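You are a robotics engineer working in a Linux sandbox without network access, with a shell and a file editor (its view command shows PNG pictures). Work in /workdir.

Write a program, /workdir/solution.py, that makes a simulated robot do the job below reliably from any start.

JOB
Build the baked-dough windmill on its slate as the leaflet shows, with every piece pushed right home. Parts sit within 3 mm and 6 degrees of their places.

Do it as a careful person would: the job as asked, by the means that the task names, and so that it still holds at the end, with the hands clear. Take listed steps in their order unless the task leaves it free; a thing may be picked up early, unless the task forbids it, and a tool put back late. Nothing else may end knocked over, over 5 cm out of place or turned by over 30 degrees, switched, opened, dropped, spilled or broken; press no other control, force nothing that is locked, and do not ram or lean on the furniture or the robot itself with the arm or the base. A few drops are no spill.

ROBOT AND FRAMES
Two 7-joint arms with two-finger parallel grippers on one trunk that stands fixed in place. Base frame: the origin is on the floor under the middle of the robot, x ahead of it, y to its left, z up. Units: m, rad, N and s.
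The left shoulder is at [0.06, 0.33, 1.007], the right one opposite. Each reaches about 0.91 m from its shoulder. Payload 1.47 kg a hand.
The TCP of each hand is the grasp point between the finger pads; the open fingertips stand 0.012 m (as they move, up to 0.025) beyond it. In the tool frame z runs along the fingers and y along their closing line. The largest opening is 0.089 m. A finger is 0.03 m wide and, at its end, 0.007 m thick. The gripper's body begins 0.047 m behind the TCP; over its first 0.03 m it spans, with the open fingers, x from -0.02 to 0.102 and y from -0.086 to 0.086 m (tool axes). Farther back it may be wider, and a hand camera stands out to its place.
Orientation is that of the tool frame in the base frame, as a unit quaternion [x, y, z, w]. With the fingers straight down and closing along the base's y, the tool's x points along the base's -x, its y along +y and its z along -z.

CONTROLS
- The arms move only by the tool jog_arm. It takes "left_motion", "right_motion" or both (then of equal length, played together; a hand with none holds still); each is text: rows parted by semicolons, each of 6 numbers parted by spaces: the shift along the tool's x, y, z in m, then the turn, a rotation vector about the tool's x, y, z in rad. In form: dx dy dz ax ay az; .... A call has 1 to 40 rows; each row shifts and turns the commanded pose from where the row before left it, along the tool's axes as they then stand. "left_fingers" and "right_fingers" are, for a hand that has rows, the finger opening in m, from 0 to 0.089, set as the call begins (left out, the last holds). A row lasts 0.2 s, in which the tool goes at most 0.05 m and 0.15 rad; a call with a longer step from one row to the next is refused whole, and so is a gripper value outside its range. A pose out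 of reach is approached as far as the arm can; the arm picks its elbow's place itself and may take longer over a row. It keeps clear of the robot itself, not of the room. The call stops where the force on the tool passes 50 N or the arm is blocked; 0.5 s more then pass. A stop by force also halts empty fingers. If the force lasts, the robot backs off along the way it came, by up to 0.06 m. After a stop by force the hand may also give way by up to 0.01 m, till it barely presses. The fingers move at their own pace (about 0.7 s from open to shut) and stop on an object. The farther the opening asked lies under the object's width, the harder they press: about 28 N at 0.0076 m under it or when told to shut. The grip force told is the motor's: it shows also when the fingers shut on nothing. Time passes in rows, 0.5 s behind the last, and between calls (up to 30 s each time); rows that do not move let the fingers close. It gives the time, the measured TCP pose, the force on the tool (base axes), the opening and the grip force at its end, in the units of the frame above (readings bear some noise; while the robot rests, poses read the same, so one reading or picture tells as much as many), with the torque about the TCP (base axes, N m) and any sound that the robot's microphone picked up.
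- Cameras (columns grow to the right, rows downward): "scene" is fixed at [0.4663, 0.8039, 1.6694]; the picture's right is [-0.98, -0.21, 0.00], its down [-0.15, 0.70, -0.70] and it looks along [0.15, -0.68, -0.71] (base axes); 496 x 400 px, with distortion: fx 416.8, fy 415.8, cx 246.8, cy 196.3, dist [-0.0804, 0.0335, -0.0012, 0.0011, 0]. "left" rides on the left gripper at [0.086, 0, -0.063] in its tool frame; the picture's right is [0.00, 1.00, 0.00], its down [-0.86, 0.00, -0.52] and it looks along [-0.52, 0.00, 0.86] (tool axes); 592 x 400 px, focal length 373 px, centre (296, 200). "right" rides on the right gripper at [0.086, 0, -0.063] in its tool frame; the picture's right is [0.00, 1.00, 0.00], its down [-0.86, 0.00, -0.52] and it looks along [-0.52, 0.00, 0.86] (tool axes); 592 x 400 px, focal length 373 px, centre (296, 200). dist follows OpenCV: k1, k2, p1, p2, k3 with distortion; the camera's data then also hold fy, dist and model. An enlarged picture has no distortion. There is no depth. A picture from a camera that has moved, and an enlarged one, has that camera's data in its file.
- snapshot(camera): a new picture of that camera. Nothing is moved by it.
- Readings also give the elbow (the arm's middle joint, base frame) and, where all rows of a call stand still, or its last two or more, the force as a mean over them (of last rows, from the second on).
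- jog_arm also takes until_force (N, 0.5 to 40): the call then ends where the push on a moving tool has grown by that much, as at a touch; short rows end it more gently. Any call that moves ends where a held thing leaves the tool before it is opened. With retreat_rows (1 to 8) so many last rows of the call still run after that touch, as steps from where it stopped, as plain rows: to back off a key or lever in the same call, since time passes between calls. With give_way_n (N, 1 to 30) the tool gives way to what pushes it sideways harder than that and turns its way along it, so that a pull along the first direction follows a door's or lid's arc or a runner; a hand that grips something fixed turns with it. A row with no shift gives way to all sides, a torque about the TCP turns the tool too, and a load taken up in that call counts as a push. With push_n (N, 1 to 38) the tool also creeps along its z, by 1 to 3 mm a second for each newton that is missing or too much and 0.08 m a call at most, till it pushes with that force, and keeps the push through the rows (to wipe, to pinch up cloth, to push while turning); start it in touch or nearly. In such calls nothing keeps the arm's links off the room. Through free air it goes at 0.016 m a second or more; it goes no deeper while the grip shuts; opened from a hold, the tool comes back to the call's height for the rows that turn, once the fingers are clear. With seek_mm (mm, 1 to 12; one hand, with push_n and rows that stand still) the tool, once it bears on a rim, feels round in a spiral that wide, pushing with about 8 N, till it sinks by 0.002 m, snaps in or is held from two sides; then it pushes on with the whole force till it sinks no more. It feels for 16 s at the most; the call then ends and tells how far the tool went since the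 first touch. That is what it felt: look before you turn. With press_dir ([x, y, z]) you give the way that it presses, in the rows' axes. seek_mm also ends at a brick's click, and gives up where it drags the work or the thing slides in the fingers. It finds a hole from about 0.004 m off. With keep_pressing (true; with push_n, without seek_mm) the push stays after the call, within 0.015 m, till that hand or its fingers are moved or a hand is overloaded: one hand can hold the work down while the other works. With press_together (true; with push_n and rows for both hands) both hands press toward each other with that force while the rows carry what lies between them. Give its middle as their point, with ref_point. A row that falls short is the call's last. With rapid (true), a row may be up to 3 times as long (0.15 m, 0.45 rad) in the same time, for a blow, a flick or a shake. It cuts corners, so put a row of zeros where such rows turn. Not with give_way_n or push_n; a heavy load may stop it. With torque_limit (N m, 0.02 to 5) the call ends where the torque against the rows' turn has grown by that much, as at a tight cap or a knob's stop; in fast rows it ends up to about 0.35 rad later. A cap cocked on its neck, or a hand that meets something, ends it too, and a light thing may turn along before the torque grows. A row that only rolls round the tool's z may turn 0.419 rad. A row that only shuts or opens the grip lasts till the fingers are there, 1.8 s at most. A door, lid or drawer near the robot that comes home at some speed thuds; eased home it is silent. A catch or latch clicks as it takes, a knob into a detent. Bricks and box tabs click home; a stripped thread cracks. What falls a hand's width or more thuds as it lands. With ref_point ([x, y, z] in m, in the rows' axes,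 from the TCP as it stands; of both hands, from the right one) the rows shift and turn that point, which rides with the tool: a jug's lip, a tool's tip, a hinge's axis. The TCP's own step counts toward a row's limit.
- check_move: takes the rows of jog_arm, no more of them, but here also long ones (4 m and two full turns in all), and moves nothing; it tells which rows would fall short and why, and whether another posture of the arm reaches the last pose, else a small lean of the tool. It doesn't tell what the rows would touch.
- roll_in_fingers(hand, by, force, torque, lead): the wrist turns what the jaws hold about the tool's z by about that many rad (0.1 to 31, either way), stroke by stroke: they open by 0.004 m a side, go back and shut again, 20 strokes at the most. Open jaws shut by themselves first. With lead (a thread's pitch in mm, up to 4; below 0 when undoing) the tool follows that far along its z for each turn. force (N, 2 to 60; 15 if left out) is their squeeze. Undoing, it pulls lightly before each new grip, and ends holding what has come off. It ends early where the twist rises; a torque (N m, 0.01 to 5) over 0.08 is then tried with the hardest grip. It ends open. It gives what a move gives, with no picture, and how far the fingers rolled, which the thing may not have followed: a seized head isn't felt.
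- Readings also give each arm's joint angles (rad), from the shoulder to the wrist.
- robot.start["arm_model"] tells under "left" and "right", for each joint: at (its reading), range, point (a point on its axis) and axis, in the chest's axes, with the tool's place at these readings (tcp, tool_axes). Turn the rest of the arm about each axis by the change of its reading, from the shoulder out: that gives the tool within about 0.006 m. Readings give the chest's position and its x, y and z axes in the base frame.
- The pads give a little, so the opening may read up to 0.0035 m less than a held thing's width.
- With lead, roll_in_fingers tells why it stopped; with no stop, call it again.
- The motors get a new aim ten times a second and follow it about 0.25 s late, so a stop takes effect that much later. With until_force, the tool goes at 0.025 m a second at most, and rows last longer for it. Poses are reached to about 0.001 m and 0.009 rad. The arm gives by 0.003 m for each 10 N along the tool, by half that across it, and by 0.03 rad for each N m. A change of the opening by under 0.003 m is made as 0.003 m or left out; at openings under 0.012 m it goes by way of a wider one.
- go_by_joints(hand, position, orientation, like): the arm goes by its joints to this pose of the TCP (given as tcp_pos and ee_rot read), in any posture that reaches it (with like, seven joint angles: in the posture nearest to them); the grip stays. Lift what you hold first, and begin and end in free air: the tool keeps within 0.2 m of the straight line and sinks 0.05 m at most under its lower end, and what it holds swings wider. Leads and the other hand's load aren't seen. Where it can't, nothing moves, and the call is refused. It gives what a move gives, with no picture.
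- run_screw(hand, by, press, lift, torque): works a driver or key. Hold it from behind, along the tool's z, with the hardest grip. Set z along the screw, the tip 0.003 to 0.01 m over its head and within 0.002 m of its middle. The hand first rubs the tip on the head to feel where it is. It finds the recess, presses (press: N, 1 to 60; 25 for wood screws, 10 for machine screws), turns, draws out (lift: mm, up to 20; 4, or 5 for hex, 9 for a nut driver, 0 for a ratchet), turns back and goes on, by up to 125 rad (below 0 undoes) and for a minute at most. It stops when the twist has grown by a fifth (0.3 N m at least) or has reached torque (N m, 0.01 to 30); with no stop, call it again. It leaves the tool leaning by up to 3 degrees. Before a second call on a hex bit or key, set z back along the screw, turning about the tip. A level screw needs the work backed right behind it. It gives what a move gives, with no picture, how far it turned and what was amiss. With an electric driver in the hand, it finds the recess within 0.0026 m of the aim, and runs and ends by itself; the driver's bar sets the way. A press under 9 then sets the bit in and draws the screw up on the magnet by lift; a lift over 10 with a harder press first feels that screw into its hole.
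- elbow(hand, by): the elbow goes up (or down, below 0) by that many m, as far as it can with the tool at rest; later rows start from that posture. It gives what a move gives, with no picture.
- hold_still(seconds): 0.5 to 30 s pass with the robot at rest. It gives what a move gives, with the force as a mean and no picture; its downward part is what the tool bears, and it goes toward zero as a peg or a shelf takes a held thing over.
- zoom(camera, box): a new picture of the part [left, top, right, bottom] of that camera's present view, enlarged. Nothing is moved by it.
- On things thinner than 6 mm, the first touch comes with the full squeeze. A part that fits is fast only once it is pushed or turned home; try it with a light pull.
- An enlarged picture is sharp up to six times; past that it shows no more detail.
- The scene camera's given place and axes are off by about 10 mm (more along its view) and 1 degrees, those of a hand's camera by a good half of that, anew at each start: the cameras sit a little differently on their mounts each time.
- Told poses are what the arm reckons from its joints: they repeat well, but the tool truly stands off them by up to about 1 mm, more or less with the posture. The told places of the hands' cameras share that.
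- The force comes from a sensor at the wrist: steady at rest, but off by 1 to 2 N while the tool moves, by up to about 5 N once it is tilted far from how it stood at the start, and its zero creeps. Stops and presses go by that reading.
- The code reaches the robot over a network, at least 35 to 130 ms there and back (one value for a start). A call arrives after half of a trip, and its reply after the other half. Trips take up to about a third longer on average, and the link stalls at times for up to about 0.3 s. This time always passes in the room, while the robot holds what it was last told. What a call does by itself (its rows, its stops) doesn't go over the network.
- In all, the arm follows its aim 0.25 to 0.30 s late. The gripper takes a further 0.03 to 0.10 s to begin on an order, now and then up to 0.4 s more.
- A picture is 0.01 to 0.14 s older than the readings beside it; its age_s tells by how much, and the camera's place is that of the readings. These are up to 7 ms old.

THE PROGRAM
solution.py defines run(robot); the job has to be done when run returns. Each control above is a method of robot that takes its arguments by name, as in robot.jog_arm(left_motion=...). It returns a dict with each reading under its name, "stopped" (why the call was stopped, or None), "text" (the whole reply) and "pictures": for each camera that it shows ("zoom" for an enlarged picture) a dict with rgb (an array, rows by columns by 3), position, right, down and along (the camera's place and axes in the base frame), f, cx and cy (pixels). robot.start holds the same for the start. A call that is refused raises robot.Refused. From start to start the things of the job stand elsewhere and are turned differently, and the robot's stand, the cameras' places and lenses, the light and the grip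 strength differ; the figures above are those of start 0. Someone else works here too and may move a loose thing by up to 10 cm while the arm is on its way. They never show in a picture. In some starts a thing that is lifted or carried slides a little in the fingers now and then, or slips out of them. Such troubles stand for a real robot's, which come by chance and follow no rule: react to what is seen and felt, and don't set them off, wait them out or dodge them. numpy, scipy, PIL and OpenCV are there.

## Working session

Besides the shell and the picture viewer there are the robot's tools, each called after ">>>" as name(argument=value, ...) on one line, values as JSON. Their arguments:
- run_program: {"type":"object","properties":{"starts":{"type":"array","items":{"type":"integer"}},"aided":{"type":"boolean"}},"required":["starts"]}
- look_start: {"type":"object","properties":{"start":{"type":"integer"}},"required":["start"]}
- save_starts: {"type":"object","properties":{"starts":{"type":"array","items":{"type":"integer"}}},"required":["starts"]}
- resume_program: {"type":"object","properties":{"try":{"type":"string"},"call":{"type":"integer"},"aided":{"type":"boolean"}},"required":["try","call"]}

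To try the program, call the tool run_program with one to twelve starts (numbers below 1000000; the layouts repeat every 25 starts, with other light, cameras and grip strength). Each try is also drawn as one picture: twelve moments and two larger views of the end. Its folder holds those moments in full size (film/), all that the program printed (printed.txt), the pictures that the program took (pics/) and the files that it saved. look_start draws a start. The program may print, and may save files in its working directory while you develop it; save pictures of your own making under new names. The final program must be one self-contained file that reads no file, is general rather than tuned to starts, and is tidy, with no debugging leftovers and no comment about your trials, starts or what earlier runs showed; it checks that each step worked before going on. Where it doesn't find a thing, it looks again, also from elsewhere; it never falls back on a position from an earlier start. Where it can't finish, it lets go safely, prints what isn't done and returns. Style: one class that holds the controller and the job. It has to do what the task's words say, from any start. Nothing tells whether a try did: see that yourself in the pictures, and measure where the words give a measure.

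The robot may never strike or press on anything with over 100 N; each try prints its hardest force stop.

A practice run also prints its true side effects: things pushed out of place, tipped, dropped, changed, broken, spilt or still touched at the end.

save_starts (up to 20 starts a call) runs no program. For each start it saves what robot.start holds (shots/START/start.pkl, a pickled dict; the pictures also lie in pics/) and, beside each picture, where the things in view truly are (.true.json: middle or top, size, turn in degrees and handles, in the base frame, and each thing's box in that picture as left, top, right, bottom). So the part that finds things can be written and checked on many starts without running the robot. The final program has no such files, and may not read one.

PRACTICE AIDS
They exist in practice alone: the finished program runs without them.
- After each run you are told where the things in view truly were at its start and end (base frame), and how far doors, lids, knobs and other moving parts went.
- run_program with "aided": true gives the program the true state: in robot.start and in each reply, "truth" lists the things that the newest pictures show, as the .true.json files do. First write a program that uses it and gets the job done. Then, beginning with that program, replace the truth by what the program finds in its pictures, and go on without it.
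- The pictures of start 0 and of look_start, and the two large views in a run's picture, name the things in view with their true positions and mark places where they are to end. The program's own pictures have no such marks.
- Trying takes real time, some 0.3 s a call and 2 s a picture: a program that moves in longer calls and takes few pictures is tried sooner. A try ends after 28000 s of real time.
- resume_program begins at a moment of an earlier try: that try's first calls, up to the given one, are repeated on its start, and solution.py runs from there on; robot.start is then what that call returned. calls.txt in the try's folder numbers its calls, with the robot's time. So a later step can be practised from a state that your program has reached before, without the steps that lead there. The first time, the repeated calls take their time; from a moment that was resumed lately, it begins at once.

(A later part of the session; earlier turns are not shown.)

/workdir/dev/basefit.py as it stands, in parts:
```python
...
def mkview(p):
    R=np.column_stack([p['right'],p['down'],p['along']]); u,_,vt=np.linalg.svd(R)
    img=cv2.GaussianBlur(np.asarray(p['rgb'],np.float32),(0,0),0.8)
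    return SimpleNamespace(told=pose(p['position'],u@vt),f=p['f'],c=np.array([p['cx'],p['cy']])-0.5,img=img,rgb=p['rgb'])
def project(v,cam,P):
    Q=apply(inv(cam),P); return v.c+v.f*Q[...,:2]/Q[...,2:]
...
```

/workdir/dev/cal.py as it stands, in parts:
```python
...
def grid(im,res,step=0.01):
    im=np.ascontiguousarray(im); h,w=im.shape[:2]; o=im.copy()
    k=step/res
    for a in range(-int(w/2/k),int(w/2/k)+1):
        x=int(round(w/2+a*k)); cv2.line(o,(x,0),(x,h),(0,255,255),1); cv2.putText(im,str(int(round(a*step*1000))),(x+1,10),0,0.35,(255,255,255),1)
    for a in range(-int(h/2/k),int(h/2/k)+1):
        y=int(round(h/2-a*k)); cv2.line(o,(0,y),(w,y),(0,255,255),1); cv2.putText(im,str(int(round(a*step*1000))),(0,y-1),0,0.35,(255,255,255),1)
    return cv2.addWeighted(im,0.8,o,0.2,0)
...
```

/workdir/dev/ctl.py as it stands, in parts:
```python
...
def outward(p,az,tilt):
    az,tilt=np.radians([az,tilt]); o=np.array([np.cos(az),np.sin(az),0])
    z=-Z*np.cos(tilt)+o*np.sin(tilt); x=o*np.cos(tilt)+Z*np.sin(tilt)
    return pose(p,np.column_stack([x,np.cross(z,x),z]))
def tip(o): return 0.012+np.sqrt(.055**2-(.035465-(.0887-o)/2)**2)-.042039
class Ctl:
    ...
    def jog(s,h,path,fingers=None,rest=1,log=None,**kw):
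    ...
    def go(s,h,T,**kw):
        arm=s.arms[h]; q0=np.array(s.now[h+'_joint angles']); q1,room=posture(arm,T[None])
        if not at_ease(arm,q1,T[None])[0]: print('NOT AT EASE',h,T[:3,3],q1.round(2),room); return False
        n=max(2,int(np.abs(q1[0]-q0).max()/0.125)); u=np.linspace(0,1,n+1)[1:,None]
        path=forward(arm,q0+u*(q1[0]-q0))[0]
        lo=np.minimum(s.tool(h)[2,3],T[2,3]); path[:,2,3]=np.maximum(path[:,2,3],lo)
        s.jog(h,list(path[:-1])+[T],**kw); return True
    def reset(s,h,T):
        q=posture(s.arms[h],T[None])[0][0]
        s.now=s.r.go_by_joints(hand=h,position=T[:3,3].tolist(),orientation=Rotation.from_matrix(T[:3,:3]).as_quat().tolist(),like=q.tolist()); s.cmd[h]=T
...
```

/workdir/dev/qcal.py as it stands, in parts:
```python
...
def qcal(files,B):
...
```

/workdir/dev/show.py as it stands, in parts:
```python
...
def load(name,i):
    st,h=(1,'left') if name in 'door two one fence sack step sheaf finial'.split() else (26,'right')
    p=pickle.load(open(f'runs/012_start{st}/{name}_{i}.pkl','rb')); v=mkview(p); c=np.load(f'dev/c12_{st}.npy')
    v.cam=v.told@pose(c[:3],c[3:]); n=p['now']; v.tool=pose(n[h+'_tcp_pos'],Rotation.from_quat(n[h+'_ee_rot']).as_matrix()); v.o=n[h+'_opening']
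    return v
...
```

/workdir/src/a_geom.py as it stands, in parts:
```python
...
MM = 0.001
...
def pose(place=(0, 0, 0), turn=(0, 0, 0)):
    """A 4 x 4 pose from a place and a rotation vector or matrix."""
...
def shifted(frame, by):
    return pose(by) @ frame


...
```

View /workdir/dev/v.png

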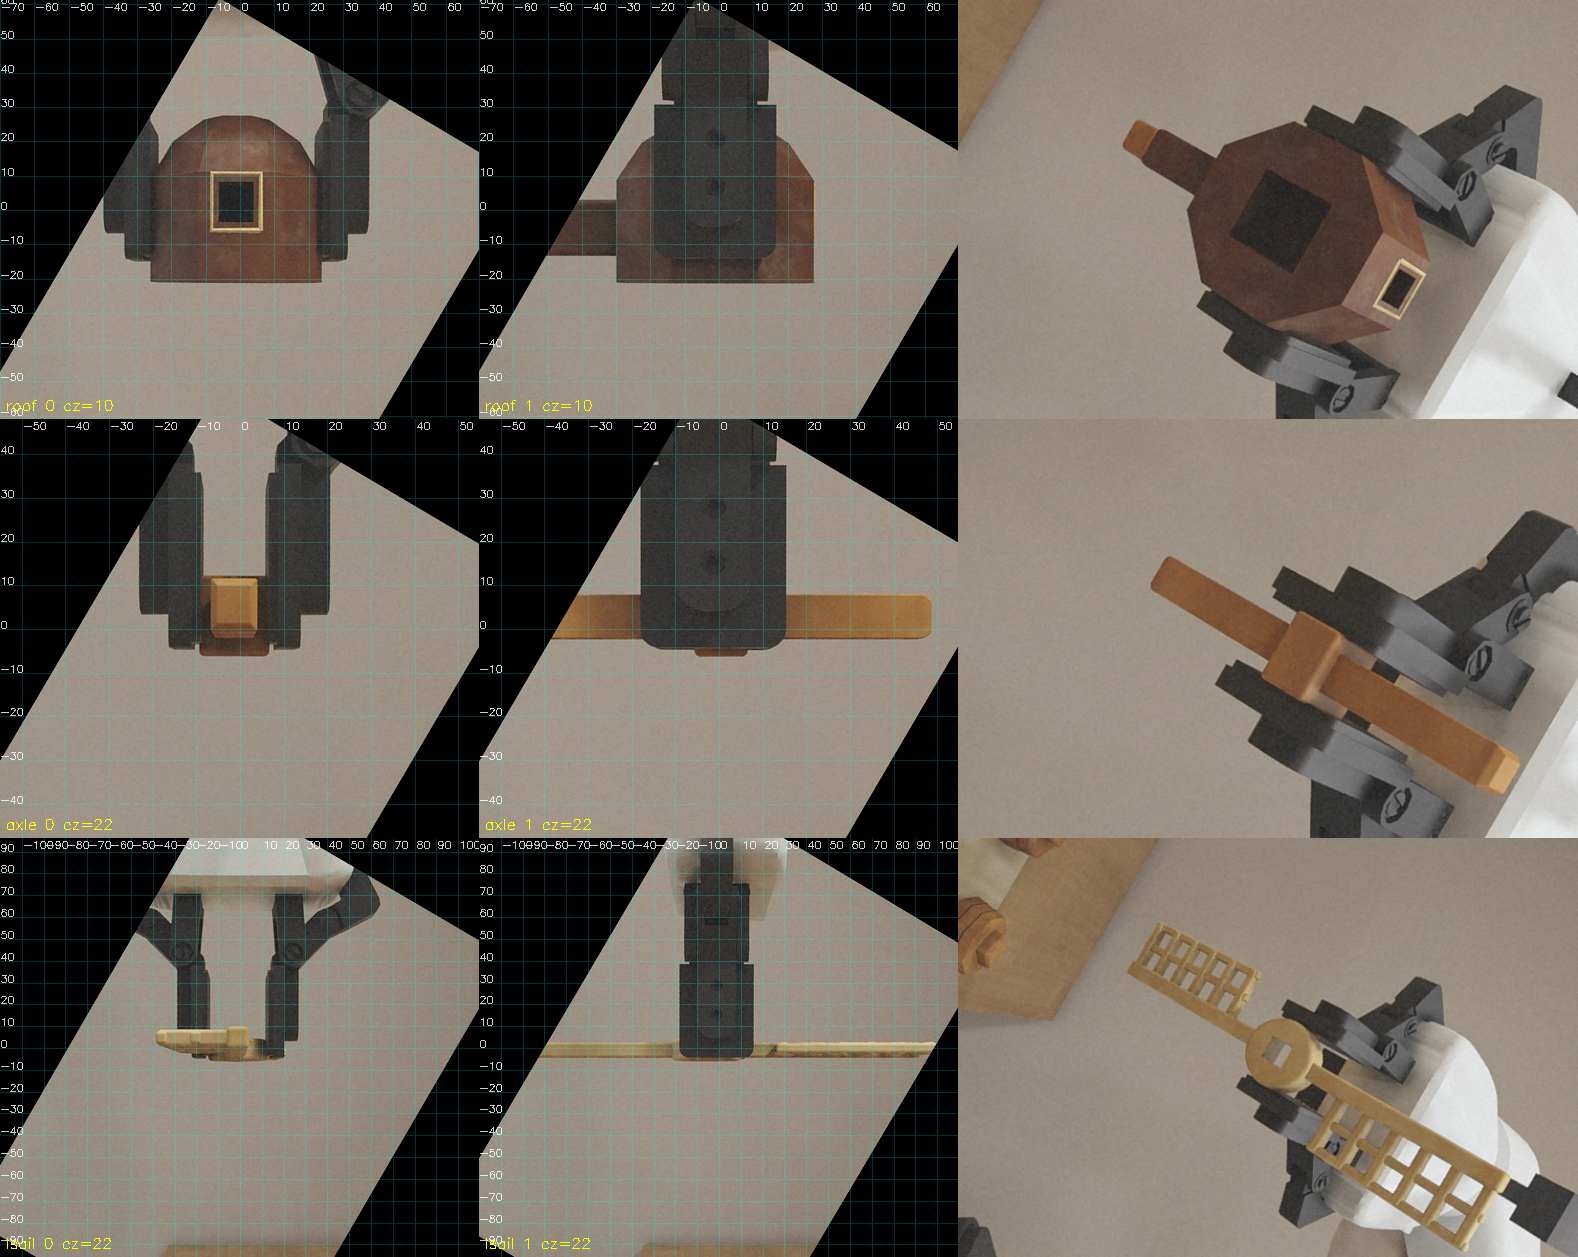

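```bash
cd /workdir
cat > dev/e4.py <<'E'
def gpose(xy,low,w,az): return outward([xy[0],xy[1],low+tip(w)],az,0)
def run(robot):
    import builtins; f=open('log.txt','w'); print=lambda *a: (builtins.print(*a,file=f),f.flush()); globals()['print']=lambda *a: None
    c=Ctl(robot); L=robot.start['left_tcp_pos']; rng=np.random.default_rng(int(L[0]*1e4)*10000+int(L[1]*1e4))
    park={'left':outward([0.36,0.50,1.08],25,20),'right':outward([0.36,-0.50,1.08],-25,20)}
    c.reset('left',park['left']); c.reset('right',park['right'])
    items={'left':[('door',(0.422,0.365),0.800,0.008,-90),('two',(0.474,0.365),0.795,0.080,0),('fence',(0.474,0.255),0.785,0.008,-90),('sack1',(0.479,0.139),0.763,0.03,0),('sack2',(0.455,0.069),0.763,0.03,0),('step',(0.39,0.434),0.762,0.036,97),('sheaf',(0.578,0.228),0.805,0.04,-90),('finial',(0.578,0.284),0.774,0.017,-90),('cap',(0.414,0.171),0.754,0.026,0)],
      'right':[('deck',(0.55,-0.2),0.772,0.036,0),('large',(0.542,-0.336),0.785,0.030,-1),('medium',(0.425,-0.345),0.785,0.025,-30),('small',(0.425,-0.252),0.785,0.022,0),('roof',(0.4445,-0.128),0.76,0.056,93),('axle',(0.414,-0.023),0.755,0.018,10),('light',(0.675,-0.265),0.754,0.032,90)]}
    for h in items:
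        for n,xy,low,w,az in items[h]:
            G=gpose(xy,low,w,az); wide=min(0.089,w+0.012)
            c.go(h,shifted(G,[0,0,0.08]),fingers=wide,rest=0); c.jog(h,[shifted(G,[0,0,0.015])],rest=0); c.jog(h,[G],_step=0.01)
            dmax=rng.integers(1,7); out=[]
            for d in sorted({-1,0,1,max(1,dmax//2),dmax}):
                r=c.jog(h,[],fingers=w-d*MM,rest=2); out.append((int(d),round(r[h+'_opening']*1000,1),r[h+'_finger_force']))
                if d<dmax: c.jog(h,[],fingers=min(0.089,w+0.006))
            c.jog(h,[shifted(G,[0,0,0.025])],_step=0.008,rest=2); r=robot.hold_still(seconds=1); F=r[h+'_force']; o2=(r[h+'_opening'],r[h+'_finger_force'])
            r=c.jog(h,[shifted(G,[0,0,-0.002])],_step=0.004,until_force=4); c.jog(h,[],fingers=wide); c.jog(h,[shifted(G,[0,0,0.025])],rest=2); F0=robot.hold_still(seconds=1)[h+'_force']
            print(n,w,out,'lifted',o2,'weight',round(F0[2]-F[2],2)); c.jog(h,[shifted(G,[0,0,0.08])],rest=0)
        c.go(h,park[h]); r=c.jog(h,[],fingers=0.0,rest=5); print('shut',r[h+'_opening'],r[h+'_finger_force'])
        for o in (0.02,0.04,0.03,0.06,0.05): r=c.jog(h,[],fingers=o,rest=2); print('free',o,r[h+'_opening'],r[h+'_finger_force'])
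E
cat src/a_geom.py src/b_arm.py dev/ctl.py dev/e4.py > solution.py
```

```text
(no output)
```

>>> run_program(starts=[1,26,51,76,101], aided=true)

```text
start 1: the program ran to its end; ended at 431 s after 297 calls; force stops 0; side effects: none; picture: runs/013_start1/film.png
truly, at the start (base frame, m): windmill base middle [0.61, 0.02, 0.763], turned -90.0 degrees; door wall middle [0.422, 0.365, 0.787], turned -90.0 degrees; two-window wall middle [0.474, 0.365, 0.787], turned -90.0 degrees; one-window wall middle [0.526, 0.365, 0.787], turned -90.0 degrees; picket fence middle [0.474, 0.255, 0.778], turned -90.0 degrees; little flour sack middle [0.479, 0.139, 0.773], turned -146.0 degrees; one-window wall middle [0.578, 0.365, 0.787], turned -90.0 degrees; picket fence middle [0.526, 0.255, 0.778], turned -90.0 degrees; little flour sack middle [0.455, 0.069, 0.773], turned 118.0 degrees; doorstep middle [0.39, 0.434, 0.763], turned -173.0 degrees; wheat sheaf middle [0.578, 0.228, 0.792], turned -90.0 degrees; gallery deck middle [0.55, -0.2, 0.765], turned -90.0 degrees; large tower storey middle [0.542, -0.336, 0.772], turned 89.0 degrees; medium tower storey middle [0.425, -0.345, 0.772], turned -120.0 degrees; small tower storey middle [0.425, -0.252, 0.772], turned -90.0 degrees; dark windmill roof middle [0.443, -0.155, 0.776], turned -177.0 degrees
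truly, at the end (base frame, m): windmill base middle [0.61, 0.02, 0.763], turned -90.0 degrees; door wall middle [0.423, 0.365, 0.787], turned -90.0 degrees; two-window wall middle [0.474, 0.364, 0.787], turned -90.0 degrees; one-window wall middle [0.526, 0.365, 0.787], turned -90.0 degrees; picket fence middle [0.474, 0.255, 0.778], turned -90.0 degrees; little flour sack middle [0.479, 0.138, 0.773], turned -146.0 degrees; one-window wall middle [0.578, 0.365, 0.787], turned -90.0 degrees; picket fence middle [0.526, 0.255, 0.778], turned -90.0 degrees; little flour sack middle [0.455, 0.067, 0.773], turned 118.0 degrees; doorstep middle [0.39, 0.434, 0.763], turned -173.0 degrees; wheat sheaf middle [0.578, 0.228, 0.792], turned -90.0 degrees; gallery deck middle [0.55, -0.199, 0.765], turned -90.0 degrees; large tower storey middle [0.543, -0.336, 0.772], turned 89.0 degrees; medium tower storey middle [0.426, -0.345, 0.772], turned -120.0 degrees; small tower storey middle [0.425, -0.252, 0.772], turned -90.0 degrees; dark windmill roof middle [0.445, -0.155, 0.776], turned -177.0 degrees

start 26: the program ran to its end; ended at 420 s after 291 calls; force stops 0; side effects: none; picture: runs/013_start26/film.png
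truly, at the start (base frame, m): windmill base middle [0.61, 0.02, 0.763], turned -90.0 degrees; door wall middle [0.422, 0.365, 0.787], turned -90.0 degrees; two-window wall middle [0.474, 0.365, 0.787], turned -90.0 degrees; one-window wall middle [0.526, 0.365, 0.787], turned -90.0 degrees; picket fence middle [0.474, 0.255, 0.778], turned -90.0 degrees; little flour sack middle [0.479, 0.139, 0.773], turned -146.0 degrees; one-window wall middle [0.578, 0.365, 0.787], turned -90.0 degrees; picket fence middle [0.526, 0.255, 0.778], turned -90.0 degrees; little flour sack middle [0.455, 0.069, 0.773], turned 118.0 degrees; doorstep middle [0.389, 0.434, 0.763], turned -173.0 degrees; wheat sheaf middle [0.578, 0.228, 0.792], turned -90.0 degrees; gallery deck middle [0.55, -0.2, 0.765], turned -90.0 degrees; large tower storey middle [0.542, -0.336, 0.772], turned 89.0 degrees; medium tower storey middle [0.425, -0.345, 0.772], turned -120.0 degrees; small tower storey middle [0.425, -0.252, 0.772], turned -90.0 degrees; dark windmill roof middle [0.444, -0.155, 0.776], turned -177.0 degrees
truly, at the end (base frame, m): windmill base middle [0.61, 0.02, 0.763], turned -90.0 degrees; door wall middle [0.422, 0.365, 0.787], turned -90.0 degrees; two-window wall middle [0.474, 0.365, 0.787], turned -90.0 degrees; one-window wall middle [0.526, 0.365, 0.787], turned -90.0 degrees; picket fence middle [0.475, 0.255, 0.778], turned -90.0 degrees; little flour sack middle [0.479, 0.139, 0.773], turned -146.0 degrees; one-window wall middle [0.578, 0.365, 0.787], turned -90.0 degrees; picket fence middle [0.526, 0.255, 0.778], turned -90.0 degrees; little flour sack middle [0.456, 0.069, 0.773], turned 118.0 degrees; doorstep middle [0.39, 0.435, 0.763], turned -173.0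 degrees; wheat sheaf middle [0.578, 0.228, 0.792], turned -90.0 degrees; gallery deck middle [0.55, -0.201, 0.765], turned -90.0 degrees; large tower storey middle [0.542, -0.335, 0.772], turned 89.0 degrees; medium tower storey middle [0.425, -0.345, 0.772], turned -120.0 degrees; small tower storey middle [0.426, -0.252, 0.772], turned -90.0 degrees; dark windmill roof middle [0.445, -0.154, 0.776], turned -177.0 degrees

start 51: the program ran to its end; ended at 433 s after 297 calls; force stops 0; side effects: none; picture: runs/013_start51/film.png
truly, at the start (base frame, m): windmill base middle [0.61, 0.02, 0.763], turned -90.0 degrees; door wall middle [0.422, 0.365, 0.787], turned -90.0 degrees; two-window wall middle [0.474, 0.365, 0.787], turned -90.0 degrees; one-window wall middle [0.526, 0.365, 0.787], turned -90.0 degrees; picket fence middle [0.474, 0.255, 0.778], turned -90.0 degrees; little flour sack middle [0.479, 0.139, 0.773], turned -146.0 degrees; one-window wall middle [0.578, 0.365, 0.787], turned -90.0 degrees; picket fence middle [0.526, 0.255, 0.778], turned -90.0 degrees; little flour sack middle [0.455, 0.069, 0.773], turned 118.0 degrees; doorstep middle [0.39, 0.434, 0.763], turned -173.0 degrees; wheat sheaf middle [0.578, 0.228, 0.792], turned -90.0 degrees; gallery deck middle [0.55, -0.2, 0.765], turned -90.0 degrees; large tower storey middle [0.542, -0.336, 0.772], turned 89.0 degrees; medium tower storey middle [0.425, -0.345, 0.772], turned -120.0 degrees; small tower storey middle [0.425, -0.252, 0.772], turned -90.0 degrees; dark windmill roof middle [0.443, -0.155, 0.776], turned -177.0 degrees
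truly, at the end (base frame, m): windmill base middle [0.61, 0.02, 0.763], turned -90.0 degrees; door wall middle [0.422, 0.365, 0.787], turned -90.0 degrees; two-window wall middle [0.474, 0.365, 0.787], turned -90.0 degrees; one-window wall middle [0.526, 0.365, 0.787], turned -90.0 degrees; picket fence middle [0.474, 0.255, 0.778], turned -90.0 degrees; little flour sack middle [0.48, 0.139, 0.773], turned -146.0 degrees; one-window wall middle [0.578, 0.365, 0.787], turned -90.0 degrees; picket fence middle [0.526, 0.255, 0.778], turned -90.0 degrees; little flour sack middle [0.455, 0.07, 0.773], turned 119.0 degrees; doorstep middle [0.389, 0.433, 0.763], turned -173.0 degrees; wheat sheaf middle [0.578, 0.228, 0.792], turned -90.0 degrees; gallery deck middle [0.551, -0.201, 0.765], turned -91.0 degrees; large tower storey middle [0.543, -0.337, 0.772], turned 89.0 degrees; medium tower storey middle [0.425, -0.345, 0.772], turned -120.0 degrees; small tower storey middle [0.425, -0.252, 0.772], turned -91.0 degrees; dark windmill roof middle [0.446, -0.155, 0.776], turned -177.0 degrees

start 76: the program ran to its end; ended at 433 s after 301 calls; force stops 0; side effects: none; picture: runs/013_start76/film.png
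truly, at the start (base frame, m): windmill base middle [0.61, 0.02, 0.763], turned -90.0 degrees; door wall middle [0.422, 0.365, 0.787], turned -90.0 degrees; two-window wall middle [0.474, 0.365, 0.787], turned -90.0 degrees; one-window wall middle [0.526, 0.365, 0.787], turned -90.0 degrees; picket fence middle [0.474, 0.255, 0.778], turned -90.0 degrees; little flour sack middle [0.479, 0.139, 0.773], turned -146.0 degrees; one-window wall middle [0.578, 0.365, 0.787], turned -90.0 degrees; picket fence middle [0.526, 0.255, 0.778], turned -90.0 degrees; little flour sack middle [0.455, 0.069, 0.773], turned 118.0 degrees; doorstep middle [0.39, 0.434, 0.763], turned -173.0 degrees; wheat sheaf middle [0.578, 0.228, 0.792], turned -90.0 degrees; gallery deck middle [0.55, -0.2, 0.765], turned -90.0 degrees; large tower storey middle [0.542, -0.336, 0.772], turned 89.0 degrees; medium tower storey middle [0.425, -0.345, 0.772], turned -120.0 degrees; small tower storey middle [0.425, -0.252, 0.772], turned -90.0 degrees; dark windmill roof middle [0.443, -0.155, 0.776], turned -177.0 degrees
truly, at the end (base frame, m): windmill base middle [0.61, 0.02, 0.763], turned -90.0 degrees; door wall middle [0.423, 0.365, 0.787], turned -90.0 degrees; two-window wall middle [0.474, 0.365, 0.787], turned -90.0 degrees; one-window wall middle [0.526, 0.365, 0.787], turned -90.0 degrees; picket fence middle [0.474, 0.255, 0.778], turned -90.0 degrees; little flour sack middle [0.479, 0.139, 0.773], turned -146.0 degrees; one-window wall middle [0.578, 0.365, 0.787], turned -90.0 degrees; picket fence middle [0.526, 0.255, 0.778], turned -90.0 degrees; little flour sack middle [0.455, 0.069, 0.773], turned 118.0 degrees; doorstep middle [0.39, 0.434, 0.763], turned -173.0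 degrees; wheat sheaf middle [0.578, 0.228, 0.792], turned -90.0 degrees; gallery deck middle [0.55, -0.199, 0.765], turned -90.0 degrees; large tower storey middle [0.542, -0.336, 0.772], turned 89.0 degrees; medium tower storey middle [0.425, -0.345, 0.772], turned -120.0 degrees; small tower storey middle [0.425, -0.252, 0.772], turned -90.0 degrees; dark windmill roof middle [0.446, -0.155, 0.776], turned -177.0 degrees

start 101: the program ran to its end; ended at 478 s after 303 calls; force stops 0; side effects: none; picture: runs/013_start101/film.png
truly, at the start (base frame, m): windmill base middle [0.61, 0.02, 0.763], turned -90.0 degrees; door wall middle [0.422, 0.365, 0.787], turned -90.0 degrees; two-window wall middle [0.474, 0.365, 0.787], turned -90.0 degrees; one-window wall middle [0.526, 0.365, 0.787], turned -90.0 degrees; picket fence middle [0.474, 0.255, 0.778], turned -90.0 degrees; little flour sack middle [0.479, 0.139, 0.773], turned -146.0 degrees; one-window wall middle [0.578, 0.365, 0.787], turned -90.0 degrees; picket fence middle [0.526, 0.255, 0.778], turned -90.0 degrees; little flour sack middle [0.455, 0.069, 0.773], turned 118.0 degrees; doorstep middle [0.389, 0.434, 0.763], turned -173.0 degrees; wheat sheaf middle [0.578, 0.228, 0.792], turned -90.0 degrees; gallery deck middle [0.55, -0.2, 0.765], turned -90.0 degrees; large tower storey middle [0.542, -0.336, 0.772], turned 89.0 degrees; medium tower storey middle [0.425, -0.345, 0.772], turned -120.0 degrees; small tower storey middle [0.425, -0.252, 0.772], turned -90.0 degrees; dark windmill roof middle [0.444, -0.155, 0.776], turned -177.0 degrees
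truly, at the end (base frame, m): windmill base middle [0.61, 0.02, 0.763], turned -90.0 degrees; door wall middle [0.422, 0.365, 0.787], turned -90.0 degrees; two-window wall middle [0.474, 0.365, 0.787], turned -90.0 degrees; one-window wall middle [0.526, 0.365, 0.787], turned -90.0 degrees; picket fence middle [0.474, 0.255, 0.778], turned -90.0 degrees; little flour sack middle [0.479, 0.14, 0.773], turned -146.0 degrees; one-window wall middle [0.578, 0.365, 0.787], turned -90.0 degrees; picket fence middle [0.526, 0.255, 0.778], turned -90.0 degrees; little flour sack middle [0.484, 0.044, 0.773], turned 132.0 degrees; doorstep middle [0.388, 0.434, 0.763], turned -173.0 degrees; wheat sheaf middle [0.578, 0.228, 0.792], turned -90.0 degrees; gallery deck middle [0.551, -0.198, 0.765], turned -90.0 degrees; large tower storey middle [0.541, -0.336, 0.772], turned 89.0 degrees; medium tower storey middle [0.426, -0.345, 0.772], turned -120.0 degrees; small tower storey middle [0.425, -0.252, 0.772], turned -90.0 degrees; dark windmill roof middle [0.447, -0.155, 0.776], turned -177.0 degrees
```

```bash
cd /workdir; cat runs/013_start{1,26,51,76,101}/log.txt | grep -v free | sort -s -k1,1 | sed 's/[(),]//g' | cut -c1-150; grep free runs/013_start1/log.txt
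```

```text
axle 0.018 [-1 18.9 0.0 0 18.0 0.8 1 17.7 1.8 2 17.7 4.4 5 16.7 16.7] lifted 0.0167 16.4 weight 0.5
axle 0.018 [-1 19.2 0.0 0 18.0 0.1 1 18.0 1.5] lifted 0.018 1.6 weight 0.0
axle 0.018 [-1 19.2 0.0 0 18.5 0.1 1 17.9 1.5] lifted 0.0179 0.5 weight 0.3
axle 0.018 [-1 19.2 0.1 0 18.4 0.0 1 18.1 0.6 2 17.7 3.3 4 17.3 8.0] lifted 0.0173 8.5 weight 0.0
axle 0.018 [-1 18.8 0.1 0 18.0 0.4 1 17.6 1.7 3 17.2 5.9 6 16.8 15.4] lifted 0.0168 15.1 weight 0.3
cap 0.026 [-1 27.3 0.1 0 26.4 0.0 1 25.1 0.0 2 24.5 0.0 5 21.1 0.0] lifted 0.0211 0.1 weight -0.1
cap 0.026 [-1 26.8 0.1 0 26.0 0.1 1 24.8 0.1 3 22.8 0.1 6 20.0 0.0] lifted 0.02 0.0 weight 0.1
cap 0.026 [-1 26.8 0.1 0 26.4 1.4 1 25.2 1.1 3 24.8 6.3] lifted 0.0248 6.0 weight 0.2
cap 0.026 [-1 26.4 0.0 0 26.4 1.7 1 26.0 1.5 2 25.6 3.5] lifted 0.0256 3.2 weight 0.1
cap 0.026 [-1 27.2 0.0 0 26.4 0.5 1 25.6 2.0] lifted 0.0256 1.9 weight -0.2
deck 0.036 [-1 37.2 0.0 0 36.0 0.6 1 35.7 1.4] lifted 0.0357 1.6 weight 1.5
deck 0.036 [-1 37.2 0.1 0 36.0 0.1 1 35.6 0.4] lifted 0.0352 0.0 weight 0.0
deck 0.036 [-1 36.8 0.4 0 36.0 0.6 1 35.6 2.0 3 34.5 6.6 6 33.5 17.0] lifted 0.0335 16.5 weight 1.7
deck 0.036 [-1 37.2 0.2 0 36.5 0.9 1 35.5 1.1 3 34.8 4.5 6 34.0 11.5] lifted 0.034 11.7 weight 1.5
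deck 0.036 [-1 37.2 0.0 0 36.0 0.0 1 35.6 1.4 2 35.2 3.8] lifted 0.0348 3.3 weight 1.5
door 0.008 [-1 9.3 0.1 0 8.4 0.0 1 8.1 1.8 3 7.7 19.6 6 7.1 22.6] lifted 0.0071 23.1 weight 0.3
door 0.008 [-1 9.6 0.1 0 8.0 1.5 1 8.0 0.7 3 7.6 8.0] lifted 0.0076 7.7 weight 0.3
door 0.008 [-1 8.8 0.1 0 8.1 0.7 1 7.5 3.6 3 7.2 21.0 6 7.2 24.2] lifted 0.0072 24.0 weight 0.7
door 0.008 [-1 9.7 0.1 0 8.7 0.1 1 7.6 14.7] lifted 0.0076 14.1 weight 0.4
door 0.008 [-1 8.8 0.1 0 8.0 0.1 1 7.6 3.3 2 7.6 5.6 5 7.2 22.4] lifted 0.0072 22.1 weight 0.5
fence 0.008 [-1 8.7 0.0 0 7.7 0.0 1 7.7 0.7] lifted 0.0071 1.0 weight 0.2
fence 0.008 [-1 8.8 0.1 0 8.0 0.1 1 8.0 0.1 2 7.2 3.1 5 6.8 21.7] lifted 0.0068 21.4 weight 0.0
fence 0.008 [-1 9.6 0.0 0 7.5 1.2 1 7.5 2.1 3 6.4 22.8 6 6.4 23.9] lifted 0.0064 23.8 weight 0.2
fence 0.008 [-1 9.1 0.1 0 8.0 0.1 1 7.6 2.3 2 6.8 16.8 4 7.2 8.1] lifted 0.0072 7.9 weight 0.4
fence 0.008 [-1 8.4 0.0 0 7.6 1.1 1 7.6 1.1 3 6.8 22.4 6 6.4 24.3] lifted 0.0064 23.7 weight 0.0
finial 0.017 [-1 18.0 0.2 0 16.7 0.2 1 16.7 2.0 3 16.4 7.6] lifted 0.0164 7.2 weight 0.3
finial 0.017 [-1 17.6 0.1 0 16.8 0.5 1 16.8 1.6 2 16.4 3.0 5 15.9 8.8] lifted 0.0159 9.6 weight -0.1
finial 0.017 [-1 18.5 0.0 0 17.2 0.1 1 16.8 0.6 2 16.4 3.8 5 16.0 14.8] lifted 0.016 15.0 weight 0.2
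finial 0.017 [-1 17.7 0.1 0 16.7 0.6 1 16.7 1.2] lifted 0.0167 1.4 weight 0.0
finial 0.017 [-1 18.0 0.1 0 17.2 0.1 1 16.8 1.5 2 16.4 3.4 4 16.0 8.0] lifted 0.016 8.3 weight 0.0
large 0.03 [-1 30.7 0.0 0 30.1 0.0 1 29.5 1.7] lifted 0.0295 1.2 weight 1.2
large 0.03 [-1 31.2 0.1 0 30.4 0.5 1 29.6 1.0 2 29.1 3.4 5 28.4 11.5] lifted 0.0284 11.3 weight 1.3
large 0.03 [-1 31.2 0.0 0 30.4 0.3 1 29.6 0.8 3 28.9 7.6] lifted 0.0289 6.9 weight 1.1
large 0.03 [-1 30.8 0.1 0 30.0 0.5 1 29.6 1.0 2 29.3 3.1 4 28.9 5.7] lifted 0.0289 6.2 weight 0.8
large 0.03 [-1 30.8 0.1 0 30.0 0.0 1 29.6 1.5 3 28.8 6.3] lifted 0.0288 5.8 weight 1.1
light 0.032 [-1 33.2 0.1 0 31.9 0.0 1 31.6 1.0 2 31.3 3.1] lifted 0.0313 3.3 weight 0.5
light 0.032 [-1 32.8 0.1 0 32.0 0.0 1 31.6 1.1 3 30.8 4.9 6 30.0 12.8] lifted 0.03 12.8 weight 0.4
light 0.032 [-1 32.8 0.1 0 32.0 0.1 1 31.6 1.5 2 31.2 0.8] lifted 0.0312 1.5 weight -0.1
light 0.032 [-1 32.9 0.0 0 31.9 0.3 1 31.5 1.4 2 31.2 3.0 5 30.4 7.5] lifted 0.0304 7.5 weight 0.3
light 0.032 [-1 33.2 0.1 0 32.0 0.2 1 31.6 0.7 3 30.8 4.9] lifted 0.0308 5.0 weight 0.3
medium 0.025 [-1 25.7 0.0 0 24.8 0.6 1 24.8 1.6 2 24.5 4.2 5 23.6 15.5] lifted 0.0236 15.9 weight 0.8
medium 0.025 [-1 26.0 0.1 0 25.2 0.3 1 24.8 0.7] lifted 0.0248 1.4 weight 0.9
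medium 0.025 [-1 25.6 0.0 0 24.8 0.9 1 24.4 1.9 2 24.1 4.4 5 23.7 14.6] lifted 0.0237 15.1 weight 0.8
medium 0.025 [-1 25.6 0.3 0 24.9 0.6 1 24.9 1.1 3 23.9 5.4] lifted 0.0239 4.9 weight 1.1
medium 0.025 [-1 25.6 0.0 0 24.8 0.4 1 24.8 1.2 2 24.4 3.3 5 23.6 12.4] lifted 0.0236 12.8 weight 0.7
roof 0.056 [-1 57.3 0.6 0 56.4 0.1 1 55.5 1.1 2 54.9 3.3] lifted 0.0549 3.3 weight 1.2
roof 0.056 [-1 56.8 0.1 0 56.0 0.4 1 55.5 1.1 3 54.5 4.4] lifted 0.0545 4.2 weight 1.0
roof 0.056 [-1 57.2 0.2 0 56.4 0.0 1 54.3 3.6] lifted 0.0543 3.8 weight 1.2
roof 0.056 [-1 56.8 0.2 0 56.0 0.9 1 55.3 1.5 3 54.7 3.1 6 53.6 7.9] lifted 0.0536 8.2 weight 1.0
roof 0.056 [-1 57.2 0.1 0 56.0 0.1 1 55.6 0.9 3 54.4 4.2 6 52.8 12.1] lifted 0.0528 11.7 weight 1.3
sack1 0.03 [-1 31.3 0.0 0 30.4 0.1 1 29.5 0.2 2 29.1 2.7 4 28.5 8.9] lifted 0.0285 8.9 weight 0.3
sack1 0.03 [-1 31.2 0.0 0 30.4 0.0 1 29.6 0.5 3 28.8 4.6 6 28.1 10.7] lifted 0.0281 10.6 weight 0.2
sack1 0.03 [-1 31.2 0.0 0 30.0 0.1 1 29.6 0.9 2 29.3 0.7] lifted 0.0293 1.3 weight 0.1
sack1 0.03 [-1 30.8 0.1 0 30.0 0.0 1 29.6 0.9 3 29.3 3.0] lifted 0.0293 3.3 weight 0.3
sack1 0.03 [-1 31.2 0.1 0 30.0 0.0 1 29.6 0.8 2 29.2 2.2 4 28.4 7.1] lifted 0.0284 6.5 weight 0.5
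sack2 0.03 [-1 30.4 0.0 0 29.5 0.0 1 29.1 0.6 2 28.8 1.5 5 27.9 9.7] lifted 0.0279 9.8 weight 0.1
sack2 0.03 [-1 31.2 0.3 0 30.4 0.0 1 29.6 0.1 2 28.8 2.2] lifted 0.0288 2.2 weight 0.4
sack2 0.03 [-1 31.2 0.0 0 30.0 0.0 1 29.3 0.6 2 28.9 2.1 4 27.9 7.1] lifted 0.0279 7.3 weight 0.3
sack2 0.03 [-1 30.8 0.0 0 29.6 0.0 1 29.3 0.6 3 28.9 2.7] lifted 0.0289 3.0 weight 0.3
sack2 0.03 [-1 34.8 0.6 0 34.0 0.0 1 33.6 1.9] lifted 0.0292 0.0 weight -0.3
sheaf 0.04 [-1 41.2 0.1 0 40.3 0.1 1 39.1 0.1 2 38.7 1.8 4 38.1 5.2] lifted 0.0381 5.3 weight 0.5
sheaf 0.04 [-1 40.4 0.1 0 39.6 0.1 1 39.2 0.5 2 38.8 1.8] lifted 0.0388 1.6 weight 0.2
sheaf 0.04 [-1 41.2 0.1 0 40.0 0.1 1 39.3 0.0 2 40.4 0.0] lifted 0.0387 2.1 weight 0.2
sheaf 0.04 [-1 40.5 0.1 0 39.5 0.1 1 39.1 0.7 3 38.8 2.7 6 38.0 6.5] lifted 0.038 6.8 weight 0.8
sheaf 0.04 [-1 40.8 0.1 0 40.0 0.1 1 39.2 0.3 2 38.8 2.6 4 38.0 5.4] lifted 0.038 5.7 weight 0.1
shut 0.0 19.7
shut 0.0 21.9
shut 0.0 20.1
shut 0.0 18.4
shut 0.0 20.3
shut 0.0 16.7
shut 0.0 18.4
shut 0.0 17.4
shut 0.0 19.9
shut 0.0 19.8
small 0.022 [-1 22.9 0.2 0 22.0 0.0 1 21.7 1.7 2 21.1 4.1] lifted 0.0211 3.7 weight 0.6
small 0.022 [-1 22.8 0.0 0 22.0 0.4 1 21.6 2.0] lifted 0.0216 1.5 weight 0.9
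small 0.022 [-1 23.1 0.0 0 22.0 0.1 1 21.6 1.5 2 21.2 3.8] lifted 0.0212 3.7 weight 0.9
small 0.022 [-1 22.8 0.0 0 22.0 0.1 1 21.7 1.4 2 21.3 3.2 4 20.7 7.3] lifted 0.0207 7.4 weight 0.4
small 0.022 [-1 23.2 0.1 0 22.4 0.0 1 21.6 1.1 2 21.2 4.2] lifted 0.0212 3.9 weight 0.7
step 0.036 [-1 37.2 0.0 0 36.3 0.1 1 35.7 1.2 2 35.3 3.3 5 34.1 13.9] lifted 0.0341 13.5 weight 0.4
step 0.036 [-1 36.9 0.1 0 36.0 0.9 1 35.6 1.3] lifted 0.0356 1.4 weight 0.0
step 0.036 [-1 36.4 0.2 0 36.0 0.4 1 35.6 1.5 3 34.8 5.9 6 33.5 16.4] lifted 0.0335 16.4 weight -0.1
step 0.036 [-1 36.5 0.0 0 35.9 1.3 1 35.5 0.7 3 34.8 4.3] lifted 0.0348 4.1 weight 0.1
step 0.036 [-1 37.2 0.1 0 36.4 0.0 1 35.6 1.1 2 35.2 3.4] lifted 0.0352 3.5 weight 0.3
two 0.08 [-1 81.2 0.3 0 80.3 0.7 1 79.7 1.0] lifted 0.0797 0.7 weight 0.3
two 0.08 [-1 80.8 0.1 0 80.0 0.3 1 79.6 0.8 3 78.0 2.9] lifted 0.078 3.0 weight 0.3
two 0.08 [-1 80.9 0.2 0 80.0 0.7 1 79.6 0.6] lifted 0.0792 0.7 weight 0.8
two 0.08 [-1 80.8 0.1 0 80.0 0.2 1 79.6 1.3 2 78.8 1.3] lifted 0.0788 1.2 weight 0.6
two 0.08 [-1 80.8 0.0 0 80.0 0.4 1 79.6 0.9 2 78.0 3.8 5 77.2 6.3] lifted 0.0768 6.1 weight 0.4
free 0.02 0.0201 0.1
free 0.04 0.04 0.0
free 0.03 0.0301 0.0
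free 0.06 0.0601 0.0
free 0.05 0.0499 0.1
free 0.02 0.0201 0.0
free 0.04 0.04 0.1
free 0.03 0.0301 0.0
free 0.06 0.0601 0.1
free 0.05 0.0499 0.1
```

```bash
cd /workdir
cat > dev/top.py <<'E'
import sys,pickle; sys.path.insert(0,'src'); sys.path.insert(0,'dev')
from basefit import *
from cal import grid
def view(f,c):
    v=mkview(pickle.load(open(f,'rb'))); v.cam=v.told@pose(c[:3],c[3:]); return v
def top(v,c,n,res):
    j,i=np.meshgrid(np.arange(n[0]),np.arange(n[1]))
    P=np.array(c)-(j-n[0]/2)[...,None]*res*Y-(i-n[1]/2)[...,None]*res*X
    uv=project(v,v.cam,P.reshape(-1,3)).reshape(n[1],n[0],2).astype(np.float32)
    im=cv2.remap(v.rgb,uv[...,0],uv[...,1],cv2.INTER_CUBIC); im=(255*(im/255.)**0.8).astype(np.uint8)
    return grid(im,res)
if __name__=='__main__':
    ims=[]
    for h in ('left','right'):
        r=[pickle.load(open(f'runs/011_start1/sur_{h}{i}.pkl','rb'))['rgb'] for i in range(3)]; ims.append(np.hstack(r))
    cv2.imwrite('dev/v.png',np.vstack(ims)[...,::-1])
E
python dev/top.py; cat dev/e2.py
```

```text
def run(robot):
    import time; t0=time.time()
    c=Ctl(robot)
    B=np.array([t for t in robot.start['truth'] if t['name']=='windmill base'][0]['centre'])+[0,0,0.011]
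    pickle.dump(robot.start['truth'],open('truth.pkl','wb'))
    park={'left':outward([0.36,0.50,1.08],25,20),'right':outward([0.36,-0.50,1.08],-25,20)}
    c.reset('left',park['left']); c.reset('right',park['right'])
    for h,sg in (('left',1),('right',-1)):
        arm=c.arms[h]; az=np.degrees(np.arctan2(B[1]-0.33*sg,B[0]-0.06))
        if h=='left':
            c.go(h,camat([0.64,0.03,0.774],0,5,0.45)); c.pic(h,'wide')
        cands=[]
        for roll in (0,-75,75):
            for lean,da in ((0,0),(10,0),(20,0),(30,0),(40,0)):
                T=camat(B,az,lean,0.31,roll)
                q,room=posture(arm,T[None])
                if at_ease(arm,q,T[None])[0] and room[0]>0.02: cands.append((q[0,6],T)); break
        for i,(_,T) in enumerate(sorted(cands,key=lambda a:a[0])):
            c.go(h,T); c.pic(h,f'cal_{h}{i}')
        spots=[(0.0,0.33),(-0.19,0.36),(-0.19,0.08)] if h=='left' else [(0.0,-0.28),(-0.17,-0.34),(-0.19,-0.08)]
        for i,(dx,dy) in enumerate(spots):
            for lean in (0,-15,10,-30):
                T=camat(B+[dx,dy,-0.02],0,lean,0.33); q,room=posture(arm,T[None])
                if at_ease(arm,q,T[None])[0]: break
            c.go(h,T); c.pic(h,f'sur_{h}{i}')
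            if i==1:
                for k,b in enumerate(([30,262,230,397],[400,262,592,392])):
                    p=robot.zoom(camera=h,box=b)['pictures']['zoom']; p['now']={k:v for k,v in c.now.items() if k!='pictures'}; p['hand']=h; pickle.dump(p,open(f'fin_{h}{k}.pkl','wb'))
        if h=='left': c.go(h,park[h])
    print('real',time.time()-t0)
```

View /workdir/dev/v.png

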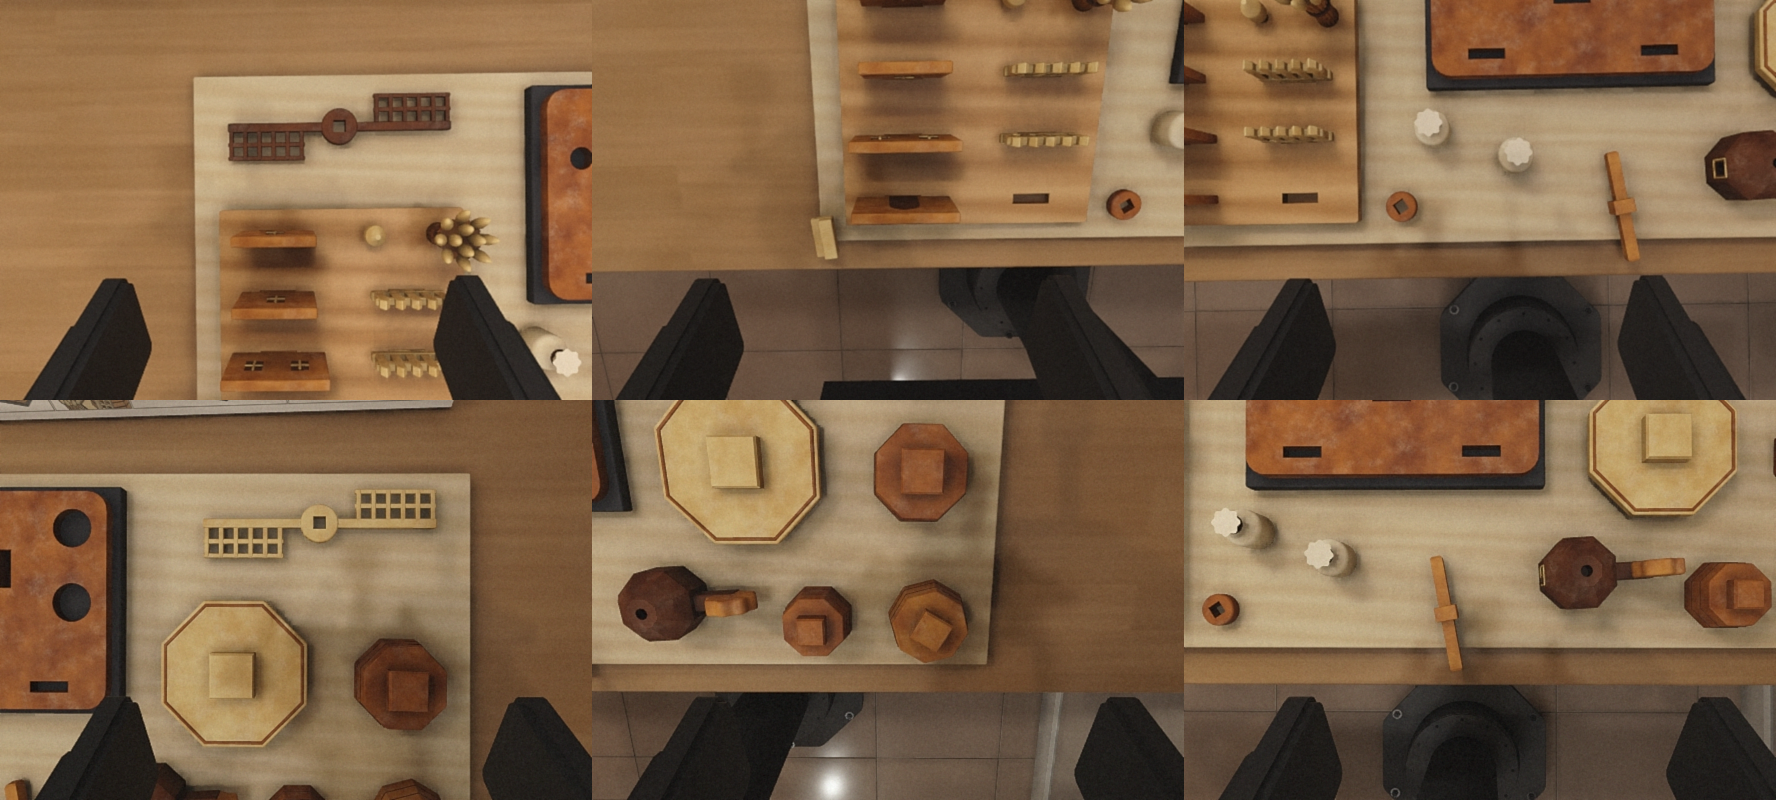

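```bash
cd /workdir && cat > dev/t.py <<'E'
from top import *
cl,cr=np.load('dev/cal1_left.npy'),np.load('dev/cal1_right.npy')
R='runs/011_start1/'
a=top(view(R+'sur_left0.pkl',cl),[0.672,0.313,0.759],(1100,380),0.0002)
b=top(view(R+'sur_right0.pkl',cr),[0.675,-0.265,0.759],(1100,380),0.0002)
c=top(view(R+'sur_left2.pkl',cl),[0.414,0.171,0.764],(380,380),0.00012)
d=top(view(R+'sur_right2.pkl',cr),[0.414,-0.023,0.766],(380,380),0.0003)
e=top(view(R+'sur_right0.pkl',cr),[0.55,-0.2,0.770],(480,480),0.0003)
f=top(view(R+'sur_right1.pkl',cr),[0.4445,-0.155,0.785],(520,480),0.00025)
g=top(view(R+'sur_left0.pkl',cl),[0.53,0.30,0.766],(480,480),0.0005)
cv2.imwrite('dev/v.png',np.vstack([np.hstack([a,c]),np.hstack([b,d]),np.hstack([e,f,g])])[...,::-1])
E
PYTHONPATH=dev python dev/t.py
```

```text
Traceback (most recent call last):
  File "/workdir/dev/t.py", line 1, in <module>
    from top import *
  File "/workdir/dev/top.py", line 2, in <module>
    from basefit import *
  File "/workdir/dev/basefit.py", line 2, in <module>
    from a_geom import *
  File "/workdir/src/a_geom.py", line 5, in <module>
    import cv2
ModuleNotFoundError: No module named 'cv2'
```

View /workdir/dev/v.png

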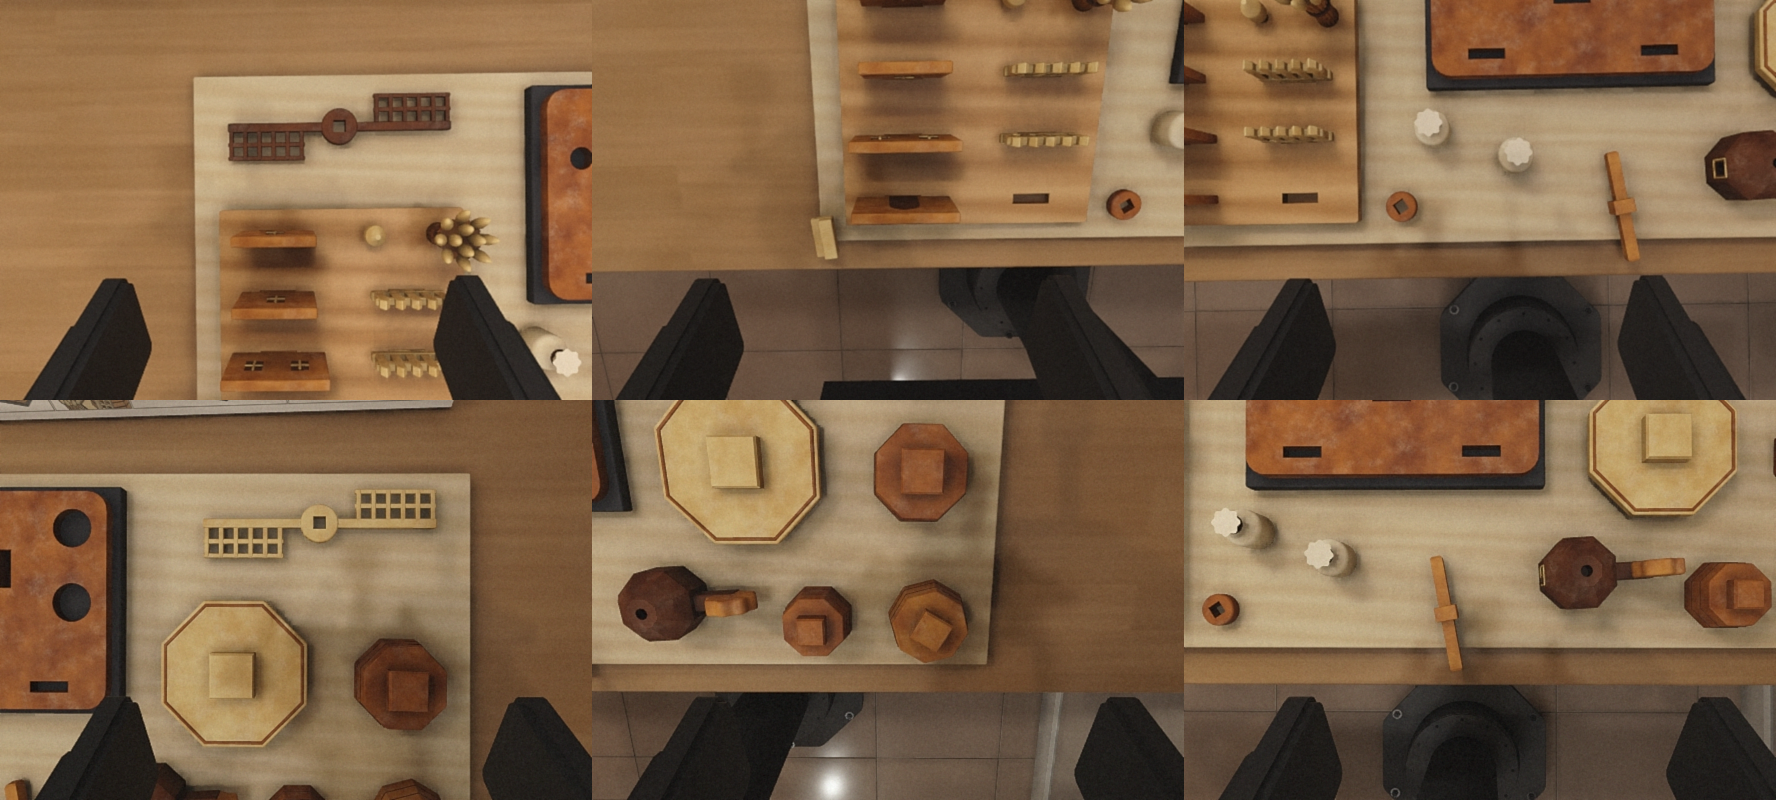

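```bash
cd /workdir && python dev/t.py
```

```text
(no output)
```

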